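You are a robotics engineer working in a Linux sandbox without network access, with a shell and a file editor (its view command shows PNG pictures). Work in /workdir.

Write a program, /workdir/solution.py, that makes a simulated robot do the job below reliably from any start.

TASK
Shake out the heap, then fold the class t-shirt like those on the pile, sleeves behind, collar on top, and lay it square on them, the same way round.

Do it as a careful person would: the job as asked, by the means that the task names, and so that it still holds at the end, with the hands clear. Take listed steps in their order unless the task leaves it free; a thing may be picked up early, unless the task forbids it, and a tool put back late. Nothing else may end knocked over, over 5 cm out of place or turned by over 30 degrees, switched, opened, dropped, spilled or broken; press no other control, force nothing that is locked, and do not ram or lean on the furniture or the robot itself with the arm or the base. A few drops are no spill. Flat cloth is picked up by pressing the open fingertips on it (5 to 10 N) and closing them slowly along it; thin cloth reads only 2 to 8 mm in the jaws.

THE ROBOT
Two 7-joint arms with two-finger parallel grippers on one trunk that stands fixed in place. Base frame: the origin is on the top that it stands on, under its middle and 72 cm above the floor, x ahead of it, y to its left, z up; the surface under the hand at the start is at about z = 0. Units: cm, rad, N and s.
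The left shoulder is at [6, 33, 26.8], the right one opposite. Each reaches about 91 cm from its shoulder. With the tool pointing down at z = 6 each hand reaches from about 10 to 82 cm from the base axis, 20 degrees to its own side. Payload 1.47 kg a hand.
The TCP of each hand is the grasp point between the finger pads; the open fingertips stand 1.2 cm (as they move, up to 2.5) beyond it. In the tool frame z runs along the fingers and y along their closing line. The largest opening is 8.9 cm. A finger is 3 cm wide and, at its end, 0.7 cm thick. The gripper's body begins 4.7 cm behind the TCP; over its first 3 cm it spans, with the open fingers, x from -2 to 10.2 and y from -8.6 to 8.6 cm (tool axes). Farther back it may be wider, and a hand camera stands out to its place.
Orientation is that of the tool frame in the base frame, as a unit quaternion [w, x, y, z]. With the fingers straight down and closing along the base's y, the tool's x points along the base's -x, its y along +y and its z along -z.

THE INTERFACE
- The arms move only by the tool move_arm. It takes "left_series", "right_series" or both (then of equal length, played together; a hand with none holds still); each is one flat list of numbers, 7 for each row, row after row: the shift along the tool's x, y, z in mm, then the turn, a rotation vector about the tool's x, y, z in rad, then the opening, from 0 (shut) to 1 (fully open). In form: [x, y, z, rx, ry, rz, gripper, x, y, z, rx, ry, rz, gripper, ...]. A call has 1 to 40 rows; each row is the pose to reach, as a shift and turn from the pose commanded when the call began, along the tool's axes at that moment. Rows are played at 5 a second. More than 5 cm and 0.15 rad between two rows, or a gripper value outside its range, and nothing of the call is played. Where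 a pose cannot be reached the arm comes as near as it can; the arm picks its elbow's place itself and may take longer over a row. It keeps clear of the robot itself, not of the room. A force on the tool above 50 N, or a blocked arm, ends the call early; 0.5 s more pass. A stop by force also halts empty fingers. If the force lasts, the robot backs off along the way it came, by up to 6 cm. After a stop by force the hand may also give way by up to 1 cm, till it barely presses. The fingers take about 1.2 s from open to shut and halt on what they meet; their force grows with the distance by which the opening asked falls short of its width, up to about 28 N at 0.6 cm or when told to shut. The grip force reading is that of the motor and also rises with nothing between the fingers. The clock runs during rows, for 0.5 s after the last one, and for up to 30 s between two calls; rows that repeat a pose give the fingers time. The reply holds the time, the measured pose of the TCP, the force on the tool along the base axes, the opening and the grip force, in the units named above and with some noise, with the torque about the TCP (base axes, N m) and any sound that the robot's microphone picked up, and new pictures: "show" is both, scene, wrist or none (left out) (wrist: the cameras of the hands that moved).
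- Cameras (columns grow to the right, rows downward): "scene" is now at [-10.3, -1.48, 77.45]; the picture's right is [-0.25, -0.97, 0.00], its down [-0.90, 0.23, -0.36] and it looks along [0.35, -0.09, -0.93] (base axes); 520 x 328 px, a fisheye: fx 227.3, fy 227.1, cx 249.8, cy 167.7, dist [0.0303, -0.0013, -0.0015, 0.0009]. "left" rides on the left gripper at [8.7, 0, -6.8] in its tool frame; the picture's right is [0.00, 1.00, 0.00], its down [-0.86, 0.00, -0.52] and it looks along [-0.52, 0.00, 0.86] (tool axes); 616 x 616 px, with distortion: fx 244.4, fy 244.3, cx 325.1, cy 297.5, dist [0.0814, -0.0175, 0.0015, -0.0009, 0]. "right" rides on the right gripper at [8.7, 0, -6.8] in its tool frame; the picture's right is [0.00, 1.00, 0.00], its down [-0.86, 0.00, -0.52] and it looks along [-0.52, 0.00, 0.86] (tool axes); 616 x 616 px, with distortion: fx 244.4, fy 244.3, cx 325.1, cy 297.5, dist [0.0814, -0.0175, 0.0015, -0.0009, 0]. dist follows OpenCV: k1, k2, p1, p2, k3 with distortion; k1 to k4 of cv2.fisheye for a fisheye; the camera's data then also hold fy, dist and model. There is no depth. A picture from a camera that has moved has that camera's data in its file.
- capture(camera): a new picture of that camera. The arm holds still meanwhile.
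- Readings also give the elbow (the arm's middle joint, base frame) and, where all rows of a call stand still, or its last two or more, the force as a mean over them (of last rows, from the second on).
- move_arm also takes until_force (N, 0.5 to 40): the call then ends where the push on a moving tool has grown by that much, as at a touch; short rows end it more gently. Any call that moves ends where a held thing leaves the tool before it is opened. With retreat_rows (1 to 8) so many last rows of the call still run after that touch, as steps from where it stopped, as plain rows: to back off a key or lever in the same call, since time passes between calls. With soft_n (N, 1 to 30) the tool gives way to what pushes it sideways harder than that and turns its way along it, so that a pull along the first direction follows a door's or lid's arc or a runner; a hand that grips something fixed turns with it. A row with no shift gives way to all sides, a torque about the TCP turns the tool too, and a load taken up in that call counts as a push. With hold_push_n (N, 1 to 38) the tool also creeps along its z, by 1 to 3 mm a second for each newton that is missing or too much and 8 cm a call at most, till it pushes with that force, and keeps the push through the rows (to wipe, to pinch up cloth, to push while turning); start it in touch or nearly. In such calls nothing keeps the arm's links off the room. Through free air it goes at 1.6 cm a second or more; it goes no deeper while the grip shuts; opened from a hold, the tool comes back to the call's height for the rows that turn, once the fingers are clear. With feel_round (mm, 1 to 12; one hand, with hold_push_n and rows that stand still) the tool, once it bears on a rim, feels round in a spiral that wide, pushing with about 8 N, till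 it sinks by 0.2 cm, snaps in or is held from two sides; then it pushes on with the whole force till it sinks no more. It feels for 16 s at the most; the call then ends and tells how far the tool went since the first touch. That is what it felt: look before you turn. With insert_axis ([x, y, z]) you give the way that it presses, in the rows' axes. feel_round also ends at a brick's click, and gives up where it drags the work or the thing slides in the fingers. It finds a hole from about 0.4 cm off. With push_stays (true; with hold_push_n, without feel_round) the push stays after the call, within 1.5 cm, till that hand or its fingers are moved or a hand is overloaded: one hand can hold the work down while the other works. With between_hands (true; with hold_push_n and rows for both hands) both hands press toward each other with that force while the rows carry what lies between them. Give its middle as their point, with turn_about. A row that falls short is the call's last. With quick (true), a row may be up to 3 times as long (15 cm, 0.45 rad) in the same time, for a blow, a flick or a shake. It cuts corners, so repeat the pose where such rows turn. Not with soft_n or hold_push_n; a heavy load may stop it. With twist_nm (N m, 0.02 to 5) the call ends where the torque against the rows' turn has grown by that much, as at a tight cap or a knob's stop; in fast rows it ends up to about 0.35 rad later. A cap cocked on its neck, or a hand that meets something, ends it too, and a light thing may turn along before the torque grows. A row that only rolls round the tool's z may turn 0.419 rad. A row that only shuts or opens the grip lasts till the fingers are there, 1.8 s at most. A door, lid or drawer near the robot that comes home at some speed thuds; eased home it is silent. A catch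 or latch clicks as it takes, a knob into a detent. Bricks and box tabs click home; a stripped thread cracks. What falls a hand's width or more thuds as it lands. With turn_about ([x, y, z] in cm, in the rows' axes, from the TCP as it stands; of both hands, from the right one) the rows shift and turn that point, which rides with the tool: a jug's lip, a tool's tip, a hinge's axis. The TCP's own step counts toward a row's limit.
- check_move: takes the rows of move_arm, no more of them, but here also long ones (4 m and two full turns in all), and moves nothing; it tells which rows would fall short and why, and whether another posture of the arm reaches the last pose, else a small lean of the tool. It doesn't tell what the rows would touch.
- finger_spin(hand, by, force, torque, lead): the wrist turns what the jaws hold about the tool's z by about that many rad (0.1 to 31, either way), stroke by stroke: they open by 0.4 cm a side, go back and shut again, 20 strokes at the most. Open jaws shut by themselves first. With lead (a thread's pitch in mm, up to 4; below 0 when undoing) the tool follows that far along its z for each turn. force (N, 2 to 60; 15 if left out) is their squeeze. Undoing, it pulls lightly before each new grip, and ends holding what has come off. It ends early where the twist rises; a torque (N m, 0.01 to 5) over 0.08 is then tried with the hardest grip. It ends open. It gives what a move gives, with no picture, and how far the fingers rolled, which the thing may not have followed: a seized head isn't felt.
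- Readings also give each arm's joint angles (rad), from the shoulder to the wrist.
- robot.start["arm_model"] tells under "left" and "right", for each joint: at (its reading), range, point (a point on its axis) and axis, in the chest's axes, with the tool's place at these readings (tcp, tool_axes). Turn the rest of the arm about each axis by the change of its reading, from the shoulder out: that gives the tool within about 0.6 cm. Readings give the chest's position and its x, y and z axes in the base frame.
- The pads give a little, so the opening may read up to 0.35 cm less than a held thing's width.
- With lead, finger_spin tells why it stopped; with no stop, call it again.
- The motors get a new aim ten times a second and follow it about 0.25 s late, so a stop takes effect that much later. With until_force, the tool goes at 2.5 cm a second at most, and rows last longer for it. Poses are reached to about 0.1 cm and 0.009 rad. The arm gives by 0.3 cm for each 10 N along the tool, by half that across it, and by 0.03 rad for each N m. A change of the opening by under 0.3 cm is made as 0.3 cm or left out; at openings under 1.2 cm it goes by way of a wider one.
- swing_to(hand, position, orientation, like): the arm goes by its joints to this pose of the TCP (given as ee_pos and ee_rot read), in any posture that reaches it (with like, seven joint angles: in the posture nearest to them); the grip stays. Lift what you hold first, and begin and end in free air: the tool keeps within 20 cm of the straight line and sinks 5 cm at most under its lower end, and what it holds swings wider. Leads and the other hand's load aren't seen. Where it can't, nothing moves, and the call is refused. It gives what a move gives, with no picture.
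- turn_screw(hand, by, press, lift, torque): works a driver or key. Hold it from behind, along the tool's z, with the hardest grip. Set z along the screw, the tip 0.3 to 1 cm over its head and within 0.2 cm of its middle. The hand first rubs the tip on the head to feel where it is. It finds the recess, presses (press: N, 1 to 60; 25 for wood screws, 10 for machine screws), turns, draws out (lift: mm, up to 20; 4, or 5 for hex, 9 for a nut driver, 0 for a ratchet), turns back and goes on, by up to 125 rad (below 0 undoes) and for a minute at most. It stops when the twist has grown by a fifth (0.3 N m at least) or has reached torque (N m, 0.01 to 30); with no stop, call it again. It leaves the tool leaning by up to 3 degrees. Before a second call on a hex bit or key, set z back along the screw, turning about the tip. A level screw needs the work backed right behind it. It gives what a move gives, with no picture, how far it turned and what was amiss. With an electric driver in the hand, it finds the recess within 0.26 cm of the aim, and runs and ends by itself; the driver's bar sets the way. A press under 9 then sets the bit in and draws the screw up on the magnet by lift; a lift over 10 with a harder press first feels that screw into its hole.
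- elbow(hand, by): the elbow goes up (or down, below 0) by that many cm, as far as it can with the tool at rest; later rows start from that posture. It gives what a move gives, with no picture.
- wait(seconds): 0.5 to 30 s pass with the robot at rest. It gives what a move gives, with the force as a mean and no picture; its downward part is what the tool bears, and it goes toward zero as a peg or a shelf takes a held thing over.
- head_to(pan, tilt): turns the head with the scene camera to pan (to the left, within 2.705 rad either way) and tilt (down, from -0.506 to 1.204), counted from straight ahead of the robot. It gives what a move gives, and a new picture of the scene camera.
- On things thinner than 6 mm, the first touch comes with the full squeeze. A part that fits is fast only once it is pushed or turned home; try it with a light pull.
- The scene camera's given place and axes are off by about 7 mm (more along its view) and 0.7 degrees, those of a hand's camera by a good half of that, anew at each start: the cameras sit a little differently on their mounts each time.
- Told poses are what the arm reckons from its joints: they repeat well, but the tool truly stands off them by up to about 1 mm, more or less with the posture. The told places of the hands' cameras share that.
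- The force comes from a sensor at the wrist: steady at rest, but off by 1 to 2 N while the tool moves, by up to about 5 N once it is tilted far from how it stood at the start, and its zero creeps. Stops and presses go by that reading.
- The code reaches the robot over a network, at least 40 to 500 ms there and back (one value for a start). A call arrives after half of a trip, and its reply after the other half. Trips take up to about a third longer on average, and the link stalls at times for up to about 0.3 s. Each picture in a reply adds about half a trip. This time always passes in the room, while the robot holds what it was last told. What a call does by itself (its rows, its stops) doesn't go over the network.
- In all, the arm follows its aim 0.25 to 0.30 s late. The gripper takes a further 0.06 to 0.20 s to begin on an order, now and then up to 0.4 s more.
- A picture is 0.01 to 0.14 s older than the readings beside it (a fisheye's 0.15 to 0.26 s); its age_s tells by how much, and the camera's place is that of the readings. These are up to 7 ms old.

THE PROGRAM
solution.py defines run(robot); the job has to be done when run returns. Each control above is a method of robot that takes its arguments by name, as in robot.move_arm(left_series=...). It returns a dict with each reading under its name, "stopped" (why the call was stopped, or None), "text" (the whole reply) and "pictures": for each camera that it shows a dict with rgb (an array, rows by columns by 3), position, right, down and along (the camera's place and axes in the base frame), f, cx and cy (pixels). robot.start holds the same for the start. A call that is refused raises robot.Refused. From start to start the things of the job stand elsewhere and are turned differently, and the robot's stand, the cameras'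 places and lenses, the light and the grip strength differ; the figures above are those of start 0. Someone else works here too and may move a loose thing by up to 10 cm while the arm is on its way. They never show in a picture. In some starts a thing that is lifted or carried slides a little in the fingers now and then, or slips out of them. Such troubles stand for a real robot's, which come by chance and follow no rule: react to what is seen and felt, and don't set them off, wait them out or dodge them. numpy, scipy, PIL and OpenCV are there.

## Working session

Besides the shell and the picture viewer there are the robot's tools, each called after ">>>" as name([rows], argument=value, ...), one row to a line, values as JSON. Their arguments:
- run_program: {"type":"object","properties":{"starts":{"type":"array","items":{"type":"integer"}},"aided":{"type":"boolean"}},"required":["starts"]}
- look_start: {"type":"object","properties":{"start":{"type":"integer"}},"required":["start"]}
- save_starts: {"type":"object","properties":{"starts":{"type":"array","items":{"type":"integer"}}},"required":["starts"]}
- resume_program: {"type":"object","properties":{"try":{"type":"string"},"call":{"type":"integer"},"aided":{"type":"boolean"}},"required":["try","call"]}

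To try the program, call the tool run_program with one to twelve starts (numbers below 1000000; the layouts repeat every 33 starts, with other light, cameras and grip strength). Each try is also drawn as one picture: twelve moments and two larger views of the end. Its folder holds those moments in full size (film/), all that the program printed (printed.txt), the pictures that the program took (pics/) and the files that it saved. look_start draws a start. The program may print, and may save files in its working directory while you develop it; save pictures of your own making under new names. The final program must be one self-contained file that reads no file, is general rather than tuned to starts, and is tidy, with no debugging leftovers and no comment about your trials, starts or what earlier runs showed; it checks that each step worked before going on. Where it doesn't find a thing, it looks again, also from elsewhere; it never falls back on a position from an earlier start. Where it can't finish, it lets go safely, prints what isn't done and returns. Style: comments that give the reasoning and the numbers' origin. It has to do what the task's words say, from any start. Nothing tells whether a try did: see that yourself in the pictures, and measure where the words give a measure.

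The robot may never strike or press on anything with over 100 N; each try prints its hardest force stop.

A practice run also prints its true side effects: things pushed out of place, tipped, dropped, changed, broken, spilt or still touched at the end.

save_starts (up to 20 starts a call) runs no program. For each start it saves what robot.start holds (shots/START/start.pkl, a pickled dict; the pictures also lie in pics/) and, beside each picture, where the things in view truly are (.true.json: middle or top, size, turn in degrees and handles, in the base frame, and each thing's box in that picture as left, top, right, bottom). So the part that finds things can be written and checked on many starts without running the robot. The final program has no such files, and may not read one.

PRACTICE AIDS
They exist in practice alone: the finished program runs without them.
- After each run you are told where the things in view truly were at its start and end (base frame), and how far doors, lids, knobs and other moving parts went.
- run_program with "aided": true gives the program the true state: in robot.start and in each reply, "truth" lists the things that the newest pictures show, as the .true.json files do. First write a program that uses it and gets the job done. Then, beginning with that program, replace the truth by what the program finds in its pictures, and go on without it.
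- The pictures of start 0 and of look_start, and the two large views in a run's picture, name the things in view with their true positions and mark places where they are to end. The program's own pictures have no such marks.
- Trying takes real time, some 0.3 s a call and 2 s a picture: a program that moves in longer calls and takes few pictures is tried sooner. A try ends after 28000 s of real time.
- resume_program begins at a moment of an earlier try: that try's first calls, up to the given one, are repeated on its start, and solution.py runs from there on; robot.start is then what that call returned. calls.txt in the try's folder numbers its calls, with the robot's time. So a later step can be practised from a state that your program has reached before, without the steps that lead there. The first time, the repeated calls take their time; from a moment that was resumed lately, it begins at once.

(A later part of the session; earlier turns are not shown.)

View /workdir/v/a.jpg

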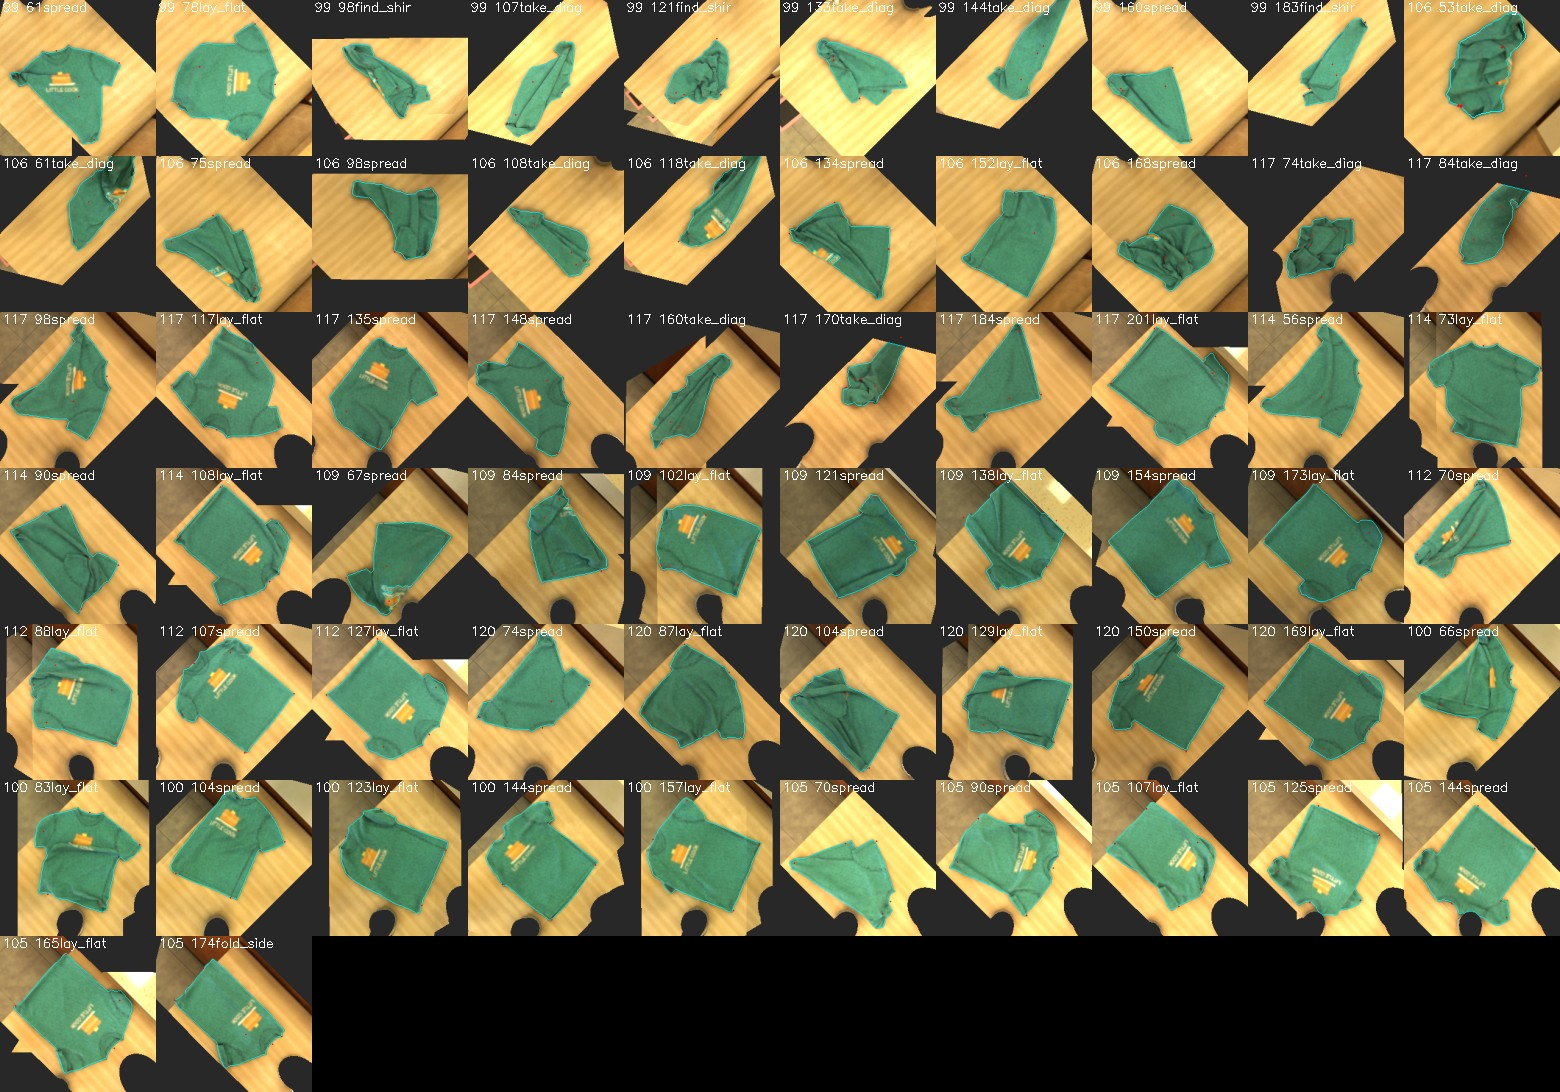

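```bash
cd /workdir; wc src/*; cat src/a_base.py src/b_sight.py
```

```text
   194   1073   8078 src/a_base.py
   125    722   6179 src/b_sight.py
   330   2481  19125 src/c_room.py
   311   2141  16772 src/d_hands.py
   160   1054   9073 src/e_eyes.py
   228   1710  13568 src/f_open.py
   143   1112   8341 src/g_lay.py
    79    623   4653 src/h_fold.py
   221   1659  13623 src/i_pile.py
   102    372   3745 src/j_job.py
  1893  12947 103157 total
import numpy as np
import cv2
from scipy import ndimage, optimize
from scipy.spatial.transform import Rotation

UP = np.array([0.0, 0.0, 1.0])
HANDS = ("left", "right")
OTHER = {"left": "right", "right": "left"}
SIDES = {"left": 1, "right": -1}
SHOULDER = {"left": np.array([6.0, 33.0, 26.8]), "right": np.array([6.0, -33.0, 26.8])}
MAX_OPENING = 8.9
QUARTERS, EIGHTHS = np.arange(4) * np.pi / 2, np.arange(8) * np.pi / 4


def unit(v):
    v = np.asarray(v, float)
    return v / (np.linalg.norm(v, axis=-1, keepdims=True) + 1e-12)


def wrap(angle):
    return (angle + np.pi) % (2 * np.pi) - np.pi


def heading(v):
    v = np.asarray(v, float)
    return np.arctan2(v[..., 1], v[..., 0])


def along(angle):
    return np.stack([np.cos(angle), np.sin(angle)], -1)


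def left_of(v):
    v = np.asarray(v, float)
    return np.stack([-v[..., 1], v[..., 0]], -1)


def at_height(xy, z):
    xy = np.asarray(xy, float)[..., :2]
    return np.concatenate([xy, np.broadcast_to(np.asarray(z, float)[..., None], xy.shape[:-1] + (1,))], -1)


# ---------------------------------------------------------------- cameras

def project(pic, points):
    """Pixels of base-frame points, and whether the picture shows them."""
    d = np.asarray(points, float) - pic["position"]
    x, y, z = d @ pic["right"], d @ pic["down"], d @ pic["along"]
    k = pic["dist"]
    if pic["model"] == "fisheye":
        r = np.hypot(x, y) + 1e-9
        angle = np.arctan2(r, z)
        bent = angle * np.polyval([k[3], k[2], k[1], k[0], 1.0], angle ** 2)
        u, v = x / r * bent, y / r * bent
        seen = angle < 1.05  # the lens goes black a little beyond this
    else:
        a, b = x / np.maximum(z, 1e-3), y / np.maximum(z, 1e-3)
        r2 = a * a + b * b
        gain = np.polyval([k[4], k[1], k[0], 1.0], r2)
        u = a * gain + 2 * k[2] * a * b + k[3] * (r2 + 2 * a * a)
        v = b * gain + k[2] * (r2 + 2 * b * b) + 2 * k[3] * a * b
        seen = (z > 0.1) & (r2 < 3.2)  # the picture's corners; beyond, the polynomial turns back
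    px = np.stack([pic["f"] * u + pic["cx"], pic["fy"] * v + pic["cy"]], -1)
    rows, cols = pic["rgb"].shape[:2]
    seen &= (px[..., 0] > 1) & (px[..., 0] < cols - 2) & (px[..., 1] > 1) & (px[..., 1] < rows - 2)
    return px, seen


# ---------------------------------------------------------------- poses

# A pose is seven numbers: the fingertips' place (z is that of their lowest edge), the heading of the
# hand's camera side, the lean (the way the fingertips are swung out, in rad) and the opening in cm.
# A way is an array of poses.
TIP, Z, TURN, LEAN, OPENING = slice(0, 3), 2, 3, slice(4, 6), 6
FINGER = 2.7  # from the TCP to the ends of the nearly shut fingers


def pose(tip=(0.0, 0.0, 0.0), turn=0.0, lean=(0.0, 0.0), opening=0.0):
    parts = [np.asarray(tip, float), np.asarray(turn, float)[..., None],
             np.asarray(lean, float), np.asarray(opening, float)[..., None]]
    shape = np.broadcast_shapes(*(part.shape[:-1] for part in parts))
    return np.concatenate([np.broadcast_to(part, shape + part.shape[-1:]) for part in parts], -1)


def changed(q, **parts):
    return pose(**{"tip": q[..., TIP], "turn": q[..., TURN], "lean": q[..., LEAN], "opening": q[..., OPENING], **parts})


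def resampled(way, times):
    """The way's poses at fractional row numbers."""
    return np.stack([np.interp(times, np.arange(len(way)), column) for column in np.transpose(way)], -1)


def finer(way, parts):
    return resampled(way, np.arange((len(way) - 1) * parts + 1) / parts)


def fingers(q):
    """The way the fingers point."""
    tilt = np.linalg.norm(q[..., LEAN], axis=-1)
    return at_height(unit(q[..., LEAN]) * np.sin(tilt)[..., None], -np.cos(tilt))


def tool_frame(q):
    """The TCP and the tool's axes; a leaning finger, 3 by 0.7 cm at its end, stands on an edge."""
    x = at_height(along(q[..., TURN]), 0)
    upright = np.stack([x, np.cross(x, UP), np.broadcast_to(-UP, x.shape)], -1)
    tilt = Rotation.from_rotvec(at_height(-left_of(q[..., LEAN]), 0).reshape(-1, 3)).as_matrix()
    axes = tilt.reshape(upright.shape) @ upright
    edge = np.abs(axes[..., 2, :2]) @ [[1.5], [0.7]]
    return q[..., TIP] - FINGER * axes[..., 2] + UP * edge, axes


def flange(q):
    """Where the hand's axis meets the arm, 24.7 cm behind the TCP in the arm model."""
    return q[..., TIP] - (FINGER + 24.7) * fingers(q)


def bearing(hand, p):
    """The heading from a shoulder; an arm gets behind the robot on the mast's side, so it counts on round that way."""
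    return wrap(heading(np.asarray(p, float)[..., :2] - SHOULDER[hand][:2]) + SIDES[hand]) - SIDES[hand]


def roll(hand, q):
    """The last joint's angle: it reads zero with the camera facing away from the shoulder."""
    return q[..., TURN] - bearing(hand, flange(q))


def facing(hand, way):
    """The way with whole turns added to its headings, so that the last joint stays in mid-range."""
    rolls = roll(hand, way)
    middle = (rolls.max(-1, keepdims=True) + rolls.min(-1, keepdims=True)) / 2
    return changed(way, turn=way[..., TURN] + wrap(middle) - middle)


class Arms:
    """Moves the hands through poses given in the base frame."""

    def __init__(self, robot):
        self.robot, self.now = robot, robot.start
        self.asked = {h: self.now[h + "_grip_width"] for h in HANDS}

    def call(self, name, **arguments):
        self.now = getattr(self.robot, name)(**arguments)
        return self.now

    def width(self, hand):
        return self.now[hand + "_grip_width"]

    def measured(self, hand):
        w, x, y, z = self.now[hand + "_ee_rot"]
        return np.array(self.now[hand + "_ee_pos"], float), Rotation.from_quat([x, y, z, w]).as_matrix()

    def where(self, hand):
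        p, axes = self.measured(hand)
        lean = unit(axes[:2, 2]) * np.arccos(np.clip(-axes[2, 2], -1, 1))
        upright = Rotation.from_rotvec(at_height(left_of(lean), 0)).as_matrix() @ axes
        q = pose(p, heading(upright[:, 0]), lean, self.asked[hand])
        q[TIP] += p - tool_frame(q)[0]
        # The last joint tells which of the headings a full turn apart the wrist is really at.
        q[TURN] += 2 * np.pi * np.round((self.now[hand + "_joint angles"][6] * SIDES[hand] - roll(hand, q)) / (2 * np.pi))
        return q

    def series(self, rows):
        """Rows of poses as move_arm takes them."""
        series = {}
        for hand, way in rows.items():
            (p, axes), (places, turned) = self.measured(hand), tool_frame(way)
            numbers = np.c_[10 * (places - p) @ axes, Rotation.from_matrix(axes.T @ turned).as_rotvec(),
                            np.clip(way[:, OPENING] / MAX_OPENING, 0, 1)]
            series[hand + "_series"] = numbers.round(4).ravel().tolist()
        return series

    def play(self, rows, **options):
        """Sends rows as they are; False where the robot stopped."""
        rows = {h: np.array(way) for h, way in rows.items()}
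        for first in range(0, max(map(len, rows.values())), 40):
            part = {h: way[first:first + 40] for h, way in rows.items()}
            self.asked.update({h: way[-1, OPENING] for h, way in part.items()})
            if self.call("move_arm", **self.series(part), **options)["stopped"]:
                return False
        return True

    def go(self, ways, step=4.3, **options):
        """Plays the hands' ways together, at most step cm a row and within move_arm's limits."""
        ways = {h: np.vstack([self.where(h), way]) for h, way in ways.items()}
        legs = np.diff(list(ways.values()), axis=1)
        turns = np.linalg.norm(legs[..., TURN:OPENING], axis=-1) / (0.4 if options.get("quick") else 0.135)
        counts = np.ceil(np.maximum(np.linalg.norm(legs[..., TIP], axis=-1) / step, turns).max(0) + 1e-6)
        times = np.concatenate([leg + np.arange(1, count + 1) / count for leg, count in enumerate(counts)])
        return self.play({h: resampled(way, times) for h, way in ways.items()}, **options)

    def picture(self, camera):
        return self.robot.capture(camera=camera)["pictures"][camera]


# ---------------------------------------------------------------- seeing from above

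class Grid:
    """Square cells on the table's plane; arrays over it are indexed [x, y]."""

    def __init__(self, middle, half, cell):
        self.cell, self.corner = cell, np.asarray(middle, float)[:2] - half
        steps = np.arange(0, 2 * half, cell)
        self.xy = self.corner + np.stack(np.meshgrid(steps, steps, indexing="ij"), -1)

    def read(self, array, xy, outside=0.0):
        """The array's values at places, interpolated."""
        index = np.moveaxis((np.asarray(xy, float)[..., :2] - self.corner) / self.cell, -1, 0)
        flat = ndimage.map_coordinates(array.astype(np.float32), index.reshape(2, -1), order=1, cval=outside)
        return flat.reshape(index.shape[1:])


def log_colours(pic, points):
    """log(R/G), log(B/G) and log(G) where the points show; the ratios hardly change with the light."""
    px, seen = project(pic, points)
    px = np.where(seen[..., None], px, 0).astype(np.float32)
    smooth = cv2.GaussianBlur(pic["rgb"].astype(np.float32), (0, 0), 0.7)
    r, g, b = np.moveaxis(np.log(cv2.remap(smooth, px[..., 0], px[..., 1], cv2.INTER_LINEAR) + 3), -1, 0)
    return np.stack([r - g, b - g, g], -1), seen


def behind(eye, points, balls):
    """Which points the balls (x, y, z, radius) hide from the eye."""
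    rays = unit(points - eye).astype(np.float32)
    hidden = np.zeros(rays.shape[:-1], bool)
    for ball in balls:
        distance = np.linalg.norm(ball[:3] - eye)
        if distance > ball[3]:
            hidden |= rays @ ((ball[:3] - eye) / distance) > np.sqrt(1 - (ball[3] / distance) ** 2)
    return hidden


class View:
    """The cloth around a place as seen from above, put together from pictures."""

    def __init__(self, sights, middle, height=0.5, half=34.0, cell=0.25, pile=None):
        """sights: (picture, balls that stand in its way), the best first."""
        self.grid = Grid(middle, half, cell)
        points = at_height(self.grid.xy, height)
        self.colours, self.seen = np.zeros(points.shape, np.float32), np.zeros(points.shape[:2], bool)
        for pic, balls in sights:
            colours, seen = log_colours(pic, points)
            seen &= ~behind(pic["position"], points, balls) & ~self.seen
            if pile:
                seen &= ~pile.hides(pic["position"], points)
            if pic["model"] != "fisheye":
                # The fingertips reach up to 25 rows below the middle of a hand camera's picture.
                seen &= project(pic, points)[0][..., 1] < pic["cy"] + 20
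            self.colours[seen] = colours[seen]
            self.seen |= seen
        self.teal = self.seen & is_cloth(self.colours)
        self.mask = self.points = self.picture = None

    def of(self, piece):
        """Makes it the view of one piece: its cells, its points and those of its print."""
        self.mask, self.points, self.picture = piece, self.grid.xy[piece], self.grid.xy[self.orange() & piece]
        return self

    def pieces(self, allowed=True):
        """The pieces of cloth larger than a palm, their prints included."""
        labels, _ = ndimage.label(ndimage.binary_opening(self.teal & allowed))
        large = [k for k, cells in enumerate(np.bincount(labels.ravel())) if k and cells * self.grid.cell ** 2 > 60]
        pieces = [(labels == k) | (self.orange() & hull(labels == k)) for k in large]
        # The print's lettering may run out at a fold; closing gaps of 1.5 cm keeps it inside.
        return [ndimage.binary_fill_holes(piece | ndimage.binary_closing(piece, iterations=round(0.8 / self.grid.cell)))
                for piece in pieces]

    def orange(self):
        """The print is much less blue than the table's wood, and redder unless the picture's red is at its top."""
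        wood = np.median(self.colours[self.seen & ~self.teal & ndimage.binary_dilation(self.teal, iterations=24)], 0)
        off = self.colours - wood
        red = (off[..., 0] > 0.1) | (self.colours[..., 0] + self.colours[..., 2] > np.log(245))
        return ndimage.binary_opening(self.seen & red & (off[..., 1] < -0.2) & (off[..., 2] > -0.65))

    def shows_print(self, least=8):
        """The print's orange covers about 20 square cm."""
        return len(self.picture) * self.grid.cell ** 2 > least

    def roughness(self):
        """How much lighter or darker, in per cent, the most rumpled tenth of the piece is than what lies around."""
        inner = ndimage.binary_erosion(self.mask & self.teal, iterations=5)
        near, wide = (ndimage.gaussian_filter(self.colours[..., 2] * inner, reach)[inner]
                      / ndimage.gaussian_filter(inner * 1.0, reach)[inner] for reach in (2, 10))
        return 100 * np.percentile(np.abs(near - wide), 90) if inner.any() else 100.0

    def area(self, mask):
        return np.count_nonzero(mask) * self.grid.cell ** 2


def hull(mask):
    filled = np.zeros(mask.shape, np.uint8)
    if mask.any():
        cv2.fillConvexPoly(filled, cv2.convexHull(cv2.findNonZero(mask.astype(np.uint8))), 1)
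    return filled > 0


def corner(points, outward):
    """The cloth's last point in a direction, and the way out through it."""
    depth = points @ unit(outward)
    ends = points[depth > depth.max() - 0.4]
    tip = ends[np.linalg.norm(ends - points[np.argmax(depth)], axis=1) < 4].mean(0)
    return tip, unit(tip - points[np.linalg.norm(points - tip, axis=1) < 4].mean(0))


def farthest(points, place):
    return corner(points, points[np.argmax(np.linalg.norm(points - place[:2], axis=1))] - place[:2])


def box(points):
    """Middle, heading of the long side, length and width of the least rectangle round points."""
    middle, sides, degrees = cv2.minAreaRect(points.astype(np.float32))
    return np.array(middle), np.radians(degrees + 90 * (sides[1] > sides[0])), max(sides), min(sides)


def edges(points, stations):
    """The least and the greatest second coordinate of points at these first coordinates."""
    rows = [points[np.abs(points[:, 0] - station) < 0.6, 1] for station in stations]
    return np.transpose([(row.min(), row.max()) if len(row) else (np.nan, np.nan) for row in rows])
```

```bash
cd /workdir; cat src/c_room.py
```

```text
# ---------------------------------------------------------------- the robot's bulk

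# From the arm model: shoulder to elbow, elbow to wrist, and the wrist's offset from the hand's axis.
UPPER_ARM, FOREARM, WRIST_OFFSET = 29.8, 35.1, 7.6
# Balls (tool axes, radius) that cover the fingers, the gripper's body, the camera and the flange.
HAND_BALLS = np.array([[0, 0, -1, 2.6], [0, 4.6, -7.5, 3.4], [0, -4.6, -7.5, 3.4], [7.5, 0, -7.5, 3.6], [0, 3, -13, 4.2],
                       [0, -3, -13, 4.2], [5, 0, -12, 3.4], [0, 0, -19, 5.0], [0, 0, -24.7, 5.2]])
# The head stands on a post, a bar along x some 10 cm up, and a thin mast that leans back.
MAST_BALLS = np.array([[0, 0, 3, 4.8]] + [[x, 0, 9.5, 3.3] for x in (-8.5, -4, 0, 4.6)]
                      + [[-1 - 0.22 * (z - 11.5), 0, z, 2.4] for z in range(14, 72, 4)] + [[-16, 0, 79, 9]])
POST_RADIUS, PEDESTAL_RADIUS = 4.3, 6.5
# An elbow that is swivelled by this angle takes the arm's balls, from the wrist on, so far to the side.
SWIVEL, LAID_BACK = 0.9, np.array([6, 9.5, 13, 17, 21, 14])
# Parts of an arm's balls: the hand, all that swings about, the part round the shoulder, the pedestal.
ON_HAND, SWINGING, ON_BASE, ON_PEDESTAL = slice(0, 9), slice(0, 15), slice(15, None), slice(-3, None)


def wrist(hand, q):
    """The wrist's middle: it lies beside the hand's axis, toward the shoulder."""
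    end, down = flange(q), fingers(q)
    outward = at_height(along(bearing(hand, end)), 0)
    return end - WRIST_OFFSET * unit(outward - down * np.sum(outward * down, -1, keepdims=True))


def elbow_up(hand, place):
    """The upper arm's slope and the elbow's inner angle, with the elbow up and the wrist at a place."""
    off = place - SHOULDER[hand]
    span = np.linalg.norm(off, axis=-1) + 1e-9
    bend = np.arccos(np.clip((UPPER_ARM ** 2 + span ** 2 - FOREARM ** 2) / (2 * UPPER_ARM * span), -1, 1))
    inner = np.arccos(np.clip((UPPER_ARM ** 2 + FOREARM ** 2 - span ** 2) / (2 * UPPER_ARM * FOREARM), -1, 1))
    return np.arcsin(off[..., 2] / span) + bend, inner


def posture(hand, q, swivel=0.0):
    """Both sets of joint angles for a pose, roughly, and the elbow's height; the constants are the links' cranks.

    swivel turns the elbow about the line from shoulder to wrist: above zero to the back when the arm points inward.
    """
    joint, angle = wrist(hand, q), -SIDES[hand] * bearing(hand, flange(q))  # the left arm reads as a mirrored right one
    slope, inner = elbow_up(hand, joint)
    turned = Rotation.from_rotvec(-swivel * unit(joint - SHOULDER[hand]) * [1, -SIDES[hand], 1])
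    upper, third = (turned.apply(at_height(along(angle) * np.cos(rise), np.sin(rise))) for rise in (slope, slope + 0.177))
    fourth, bend = turned.apply(at_height(left_of(along(angle)), 0)), np.pi - inner + 0.4
    pitch = np.pi / 2 - bend + slope + 0.177 - q[LEAN] @ along(bearing(hand, flange(q)))
    sets = []
    for sign in (1, -1):
        second = at_height(left_of(unit(sign * third[:2])), 0)
        sets.append([heading(sign * third), sign * np.arccos(third[2]), np.arctan2(np.cross(third, second) @ fourth, second @ fourth),
                     bend, swivel, pitch, SIDES[hand] * roll(hand, q) - 0.7 * swivel])
    return np.array(sets), SHOULDER[hand][2] + UPPER_ARM * upper[2]


def arm_balls(hand, q):
    """Balls (x, y, z, radius) over an arm with its elbow up."""
    (tcp, axes), shoulder, joint = tool_frame(q), SHOULDER[hand], wrist(hand, q)
    outward, slope = along(bearing(hand, joint)), elbow_up(hand, joint)[0]
    elbow = shoulder + UPPER_ARM * at_height(outward * np.cos(slope)[..., None], np.sin(slope))
    aside = at_height(left_of(outward), 0)
    links = [joint + (elbow - joint) * t for t in (0, 0.25, 0.5, 0.75, 1)] + [elbow + (shoulder - elbow) / 3]
    # The shoulder's housing bulges to the sides.
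    links += [shoulder + (elbow - shoulder) * t + aside * b for t, b in ((1 / 3, 5), (1 / 3, -5), (0, 3.5), (0, -3.5))]
    links += [np.broadcast_to(at_height(shoulder, z), tcp.shape) for z in (17, 9, 2)]
    radii = np.r_[HAND_BALLS[:, 3], 5.5, 5.5, 6, 6, 7, 7, [7.5] * 4, [PEDESTAL_RADIUS] * 3]
    middles = np.concatenate([tcp[..., None, :] + HAND_BALLS[:, :3] @ np.swapaxes(axes, -1, -2), np.stack(links, -2)], -2)
    return np.concatenate([middles, np.broadcast_to(radii[:, None], middles.shape[:-1] + (1,))], -1).astype(np.float32)


def gap(balls, others):
    """The least distance between two sets of balls."""
    a, b = balls[..., :3], np.swapaxes(others[..., :3], -1, -2).astype(np.float32)
    squares = np.sum(a * a, -1, keepdims=True) + np.sum(b * b, -2, keepdims=True) - 2 * (a @ b)
    return ((np.sqrt(np.abs(squares)) - others[..., None, :, 3].astype(np.float32)).min(-1) - balls[..., 3]).min(-1)


def past_mast(hand, q, balls, shifts=0.0):
    """The gap between the mast and an arm, which keeps 3.8 cm more to its sides than its balls tell."""
    back = -SIDES[hand] * left_of(along(bearing(hand, flange(q))))[..., None, :] @ np.eye(2, 4)
    arm = balls[..., ON_HAND.stop:SWINGING.stop, :]
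    sides = [arm + np.reshape(shifts + bulge, (-1, 1)) * back for bulge in (3.8, -3.8)]
    return gap(np.concatenate(sides, -2).astype(np.float32), MAST_BALLS)


def reaching(hand, q):
    """The poses with the fingers swung outward where the upright hand would not get that far."""
    lack = np.linalg.norm(wrist(hand, q) - SHOULDER[hand], axis=-1) - (UPPER_ARM + FOREARM - 6)
    tilt = np.clip(lack / 20, 0, np.interp(q[..., Z], [1, 10], [0.25, 0.7]))  # 1 rad gains about 20 cm
    return changed(q, lean=q[..., LEAN] + tilt[..., None] * along(bearing(hand, q)))


# ---------------------------------------------------------------- the table

def is_cloth(colours):
    """The shirts are teal, with far less red than green; wood, robot and print have more."""
    return colours[..., 0] < -0.25


class Table:
    """The table's top as a rectangle, and which of its sides have something higher beside them."""

    OVERHANG = 3.0  # a counter's slab may stand out over the table by about 2 cm

    def __init__(self, views):
        """views: (picture of the head camera, balls of the robot as it stood)."""
        grid = Grid((0, 0), 110, 1.0)
        points = at_height(grid.xy, 0)
        # The robot stands on the table, so the strips beside its mast show the table's colour.
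        sample = (np.abs(grid.xy[..., 0]) < 12) & (np.abs(np.abs(grid.xy[..., 1]) - 15) < 6)
        wood, shown, bright = (np.zeros(sample.shape) for _ in range(3))
        for pic, balls in views:
            colours, seen = log_colours(pic, points)
            seen &= ~behind(pic["position"], points, balls) & ~ndimage.binary_dilation(is_cloth(colours), iterations=3)
            if np.count_nonzero(sample & seen) < 30:
                continue
            off = colours - np.median(colours[sample & seen], 0)
            wood += seen & np.all(np.abs(off) < [0.07, 0.1, 0.45], -1)
            bright += seen & (off[..., 2] > -0.2)
            shown += seen
        known = shown > 0
        labels, _ = ndimage.label(ndimage.binary_opening(wood > 0.4 * shown, np.ones((3, 3))))
        places, is_top = grid.xy[known], (np.isin(labels, labels[sample]) & (labels > 0))[known]
        angle = max(np.arange(0, np.pi / 2, 0.05), key=lambda a: self.fit(places[::5], is_top[::5], a)[0])
        angle = max(angle + np.arange(-0.04, 0.045, 0.008), key=lambda a: self.fit(places, is_top, a)[0])
        self.normals = along(angle + np.arange(4) * np.pi / 2)
        self.limits = self.fit(places, is_top, angle)[1]
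        self.walls = []
        beyond = places @ self.normals.T - self.limits
        for side in range(4):
            abreast, out = np.delete(beyond, side, 1).max(1) < -3, beyond[:, side]
            # Floor and cupboard fronts are dark. A higher top is bright, and from the head it
            # appears some 15 cm farther out than it stands.
            band = abreast & (out > 12) & (out < 30)
            if band.any() and np.mean(bright[known][band] > 0) > 0.7:
                self.walls.append(side)
                # Only a narrow dark gap parts it from the table, and its colour may be much the same.
                for back in np.arange(-10, 0, 0.5):
                    strip = abreast & (np.abs(out - back) < 0.5)
                    if np.count_nonzero(strip) > 15 and is_top[strip].mean() < 0.55:
                        self.limits[side] += back
                        break

    @staticmethod
    def fit(places, is_top, angle):
        """The sides, one after the other, go where they take in most table and least else."""
        out = places @ along(angle + np.arange(4) * np.pi / 2).T
        votes, limits = np.where(is_top, 1.0, -1.0), np.full(4, 28.0)
        for side in list(range(4)) * 2:
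            inside = np.all(np.delete(out - limits, side, 1) < 0, 1)
            sums = np.cumsum(np.histogram(out[inside, side], np.arange(0, 150, 0.5), weights=votes[inside])[0])
            limits[side] = 0.5 * (np.argmax(sums) + 1)
        return votes[np.all(out < limits, 1)].sum(), limits

    def inside(self, xy):
        """Distance to the nearest edge, below zero off the table."""
        return (self.limits - np.asarray(xy)[..., :2] @ self.normals.T).min(-1)

    def onto(self, xy):
        """The nearest place where the fingertips still stand on the table."""
        return xy - np.maximum(xy @ self.normals.T - self.limits + 2, 0) @ self.normals

    def from_walls(self, xy):
        distances = self.limits - self.OVERHANG - np.asarray(xy)[..., :2] @ self.normals.T
        return distances[..., self.walls].min(-1, initial=99.0)


# ---------------------------------------------------------------- finding room

class Frame:
    """A place and heading on the table, or arrays of them; local points are (ahead, to the left, up)."""

    def __init__(self, origin, angle):
        self.origin, self.angle = np.asarray(origin, float)[..., :2], np.asarray(angle, float)

    def __getitem__(self, which):
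        return Frame(self.origin[which], self.angle[which])

    def place(self, local):
        local = np.asarray(local, float)
        spread = (...,) + (None,) * (local.ndim - 1) + (slice(None),)
        ahead = along(self.angle)[spread]
        xy = self.origin[spread] + ahead * local[..., :1] + left_of(ahead) * local[..., 1:2]
        return xy if local.shape[-1] == 2 else at_height(xy, local[..., 2])

    def local(self, xy):
        off, ahead = np.asarray(xy, float)[..., :2] - self.origin, along(self.angle)
        return np.stack([off @ ahead, off @ left_of(ahead)], -1)

    def ways(self, local):
        """The hands' local ways in the base frame."""
        turned = Frame(0 * self.origin, self.angle)
        return {h: facing(h, pose(self.place(way[:, TIP]), way[:, TURN] + self.angle[..., None],
                                  turned.place(way[:, LEAN]), way[:, OPENING])) for h, way in local.items()}


class Pile:
    """The top of the pile; its frame lies in the middle and heads toward the collar."""

    def __init__(self, frame, length, width, height):
        self.frame, self.length, self.width, self.height = frame, length, width, height

    def outside(self, xy):
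        """Distance from the pile's outline, below zero over the pile."""
        off = np.abs(self.frame.local(xy)) - [self.length / 2, self.width / 2]
        return np.linalg.norm(np.maximum(off, 0), axis=-1) + np.minimum(off.max(-1), 0)

    def hides(self, eye, points):
        """Which points lie under or behind the pile, seen from the eye; its lower shirts may stand out 1 cm."""
        rays = (eye - points) / (eye[2] - points[..., 2:])
        return np.any([self.outside(points + rays * np.maximum(z - points[..., 2:], 0)) < 1.2
                       for z in np.linspace(0, self.height, 4)], 0)


class Room:
    """Margins in cm: above zero, a hand or a piece of cloth has room where it is to go."""

    def __init__(self, table):
        self.table, self.pile = table, None

    def for_arm(self, hand, q, balls, folded):
        radius, bottom = balls[..., 3], balls[..., 2] - balls[..., 3]
        # Over a wall the edge is free from 22 cm up; farther in, things may stand up to 42 cm.
        wall = self.table.from_walls(balls) - radius + np.interp(bottom, [20, 24, 34, 40, 44], [0, 10, 15, 16, 60])
        below = bottom
        if self.pile:
            beside, above = np.maximum(self.pile.outside(balls), 0), np.maximum(balls[..., 2] - self.pile.height, 0)
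            below = np.minimum(below, np.hypot(beside, above) - radius)
        joint = wrist(hand, q)
        span, inward = np.linalg.norm(joint - SHOULDER[hand], axis=-1), -SIDES[hand] * bearing(hand, joint)
        # Behind the robot, the elbow can be laid back to get round the mast; it is better not to need that.
        laid_back = np.minimum(past_mast(hand, q, balls, LAID_BACK), np.minimum(-10 - flange(q)[..., 0], 1.5))
        return [wall[..., SWINGING].min(-1), below[..., 1:ON_HAND.stop].min(-1),
                gap(balls[..., ON_HAND, :], MAST_BALLS) - 0.7, np.maximum(past_mast(hand, q, balls), laid_back),
                gap(balls[..., ON_HAND, :], balls[..., ON_BASE.start + 2:, :]) + 1,
                np.minimum(UPPER_ARM + FOREARM - 2.5 - span, span - folded),  # 2.5 cm short of a stretched arm
                30 * np.minimum(3.5 - inward, 1.6 + inward),  # the first joint ends at 3.05 rad, the third helps it on
                20 * (2.85 - np.abs(roll(hand, q))),  # the last joint's range
                20 * (1.2 - np.linalg.norm(q[..., LEAN], axis=-1))]

    def for_arms(self, ways, folded=12.5):
        """The margins of each kind, along the last axis; a hand that is left out counts as parked.

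        folded: how near the wrist gets to the shoulder before the arm, with its elbow up, meets itself.
        """
        balls = {h: arm_balls(h, way) for h, way in ways.items()}
        margins = [margin for h, way in ways.items() for margin in self.for_arm(h, way, balls[h], folded)]
        for h in ways:
            parked = np.array([[*SHOULDER[OTHER[h]][:2], z, r] for z, r in ((5, 7), (16, 7), (27, 11), (37, 12))])
            margins.append(gap(balls[h][..., SWINGING, :], balls.get(OTHER[h], parked)) - 1.5)  # move_arm's own distance
        return np.stack(np.broadcast_arrays(*margins), -1)

    def for_sliding(self, xy):
        """Cloth that is pushed along flat keeps on the table and off the walls, the robot's feet and the pile."""
        gaps = np.minimum.reduce([self.table.from_walls(xy) + Table.OVERHANG - 1, self.pile.outside(xy) - 0.5,
                                  np.linalg.norm(xy, axis=-1) - POST_RADIUS]
                                 + [np.linalg.norm(xy - SHOULDER[h][:2], axis=-1) - PEDESTAL_RADIUS for h in HANDS])
        # Brushing past does no harm, but what it is pushed against crumples it.
        return 1.5 + np.minimum(np.minimum(gaps, 4 * gaps), self.table.inside(xy) + 2)

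    def for_hanging(self, xy):
        """Hanging cloth also meets the bar under the mast, and it swings."""
        from_bar = np.hypot(xy[..., 0] - np.clip(xy[..., 0], -7.5, 3.5), xy[..., 1]) - 4.5
        margins = [self.table.from_walls(xy) + Table.OVERHANG - 1, self.pile.outside(xy) - 4,
                   np.minimum(from_bar, 4 * from_bar)]  # the bar is narrow, but cloth cannot pass through it
        return np.minimum.reduce(margins + [np.linalg.norm(xy - SHOULDER[h][:2], axis=-1) - 7 for h in HANDS])

    def for_laying(self, xy):
        on_table = self.table.inside(xy) + 2
        return np.minimum(self.for_hanging(xy), np.minimum(on_table, 3 * on_table) - 1)

    def for_stage(self, frames, options):
        """The best margin among options, each {hand: local way}."""
        return np.max([self.for_arms({h: reaching(h, way) for h, way in frames.ways(option).items()}).min((-1, -2))
                       for option in options], 0)

    def best_frame(self, fit, heart, stages, middle, within, cost, enough=4.0):
        """Where a piece of work has most room at least cost; its local point heart lies near middle.

        fit gives the cloth's margin for frames; each stage is a list of options for the hands.
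        """
        def rate(frames):
            penalty, margin = cost(frames), np.minimum(fit(frames), enough)
            for count, options in zip([1000] + [300] * len(stages), stages):
                keep = np.argsort(penalty - margin, kind="stable")[:count]
                frames, penalty = frames[keep], penalty[keep]
                margin = np.minimum(margin[keep], self.for_stage(frames, options))
            order = np.argsort(penalty - margin, kind="stable")
            return frames[order], margin[order]

        def spread(middles, angles, shifts, turns):
            off = np.stack(np.meshgrid(shifts, shifts, turns, indexing="ij"), -1).reshape(-1, 3)
            angles = (angles[:, None] + off[:, 2]).ravel()
            return Frame((middles[:, None] + off[:, :2]).reshape(-1, 2) - Frame((0, 0), angles).place(heart), angles)

        frames, _ = rate(spread(np.array([middle[:2]], float), np.zeros(1),
                                np.arange(-within, within + 1, 4.0), np.arange(0, 2 * np.pi, np.pi / 12)))
        frames, margin = rate(spread(frames[:8].place(heart), frames.angle[:8], [-1.4, 0, 1.4], [-0.1, -0.05, 0, 0.05, 0.1]))
        return frames[0], float(margin[0])


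def ease(ways, margins, give, enough):
    """Bends the hands' ways smoothly till they have enough room; returns them and the price of the bending.

    give: for each pose, the shift and rise (cm), the turn, and the lean toward the camera's side and
    across it (rad) that are each worth 1 cm of room.
    """
    seed = np.array(list(ways.values()))
    count, ahead = seed.shape[1], along(seed[..., TURN])
    shift, rise, turn, pitch, side = np.broadcast_to(give, (count, 5)).T[..., None]
    kinds = [pose(shift * [1, 0, 0]), pose(shift * [0, 1, 0]), pose(rise * UP), pose(turn=turn[:, 0]),
             pose(lean=pitch * ahead), pose(lean=side * left_of(ahead))]
    moves = np.array([kind * only[:, None, None] for kind in kinds if kind.any() for only in np.eye(len(ways))])
    knots = min(count, 8)
    bumps = np.exp(-(np.linspace(0, knots - 1, count)[:, None] - np.arange(knots)) ** 2)

    def bent(amounts):
        return seed + np.einsum("mhsd,sm->hsd", moves, bumps @ amounts.reshape(knots, -1))

    def lack(plans):
        return np.maximum(enough - margins(dict(zip(ways, np.moveaxis(plans, -3, 0)))), 0)

    def slopes(amounts):
        # A pose's room depends on that pose alone, so one trial for each kind of move serves all poses.
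        lacks = lack(bent(amounts) + 0.03 * np.r_[0 * moves[:1], moves])
        by_knot = np.einsum("msg,sk->sgkm", (lacks[1:] - lacks[0]) / 0.03, bumps)
        return np.vstack([by_knot.reshape(-1, len(amounts)), np.eye(len(amounts))])

    amounts = optimize.least_squares(lambda a: np.r_[lack(bent(a)).ravel(), a], np.zeros(knots * len(moves)),
                                     slopes, max_nfev=14, ftol=0.02).x
    return dict(zip(ways, bent(amounts))), float(np.sum(amounts ** 2) / knots)
```

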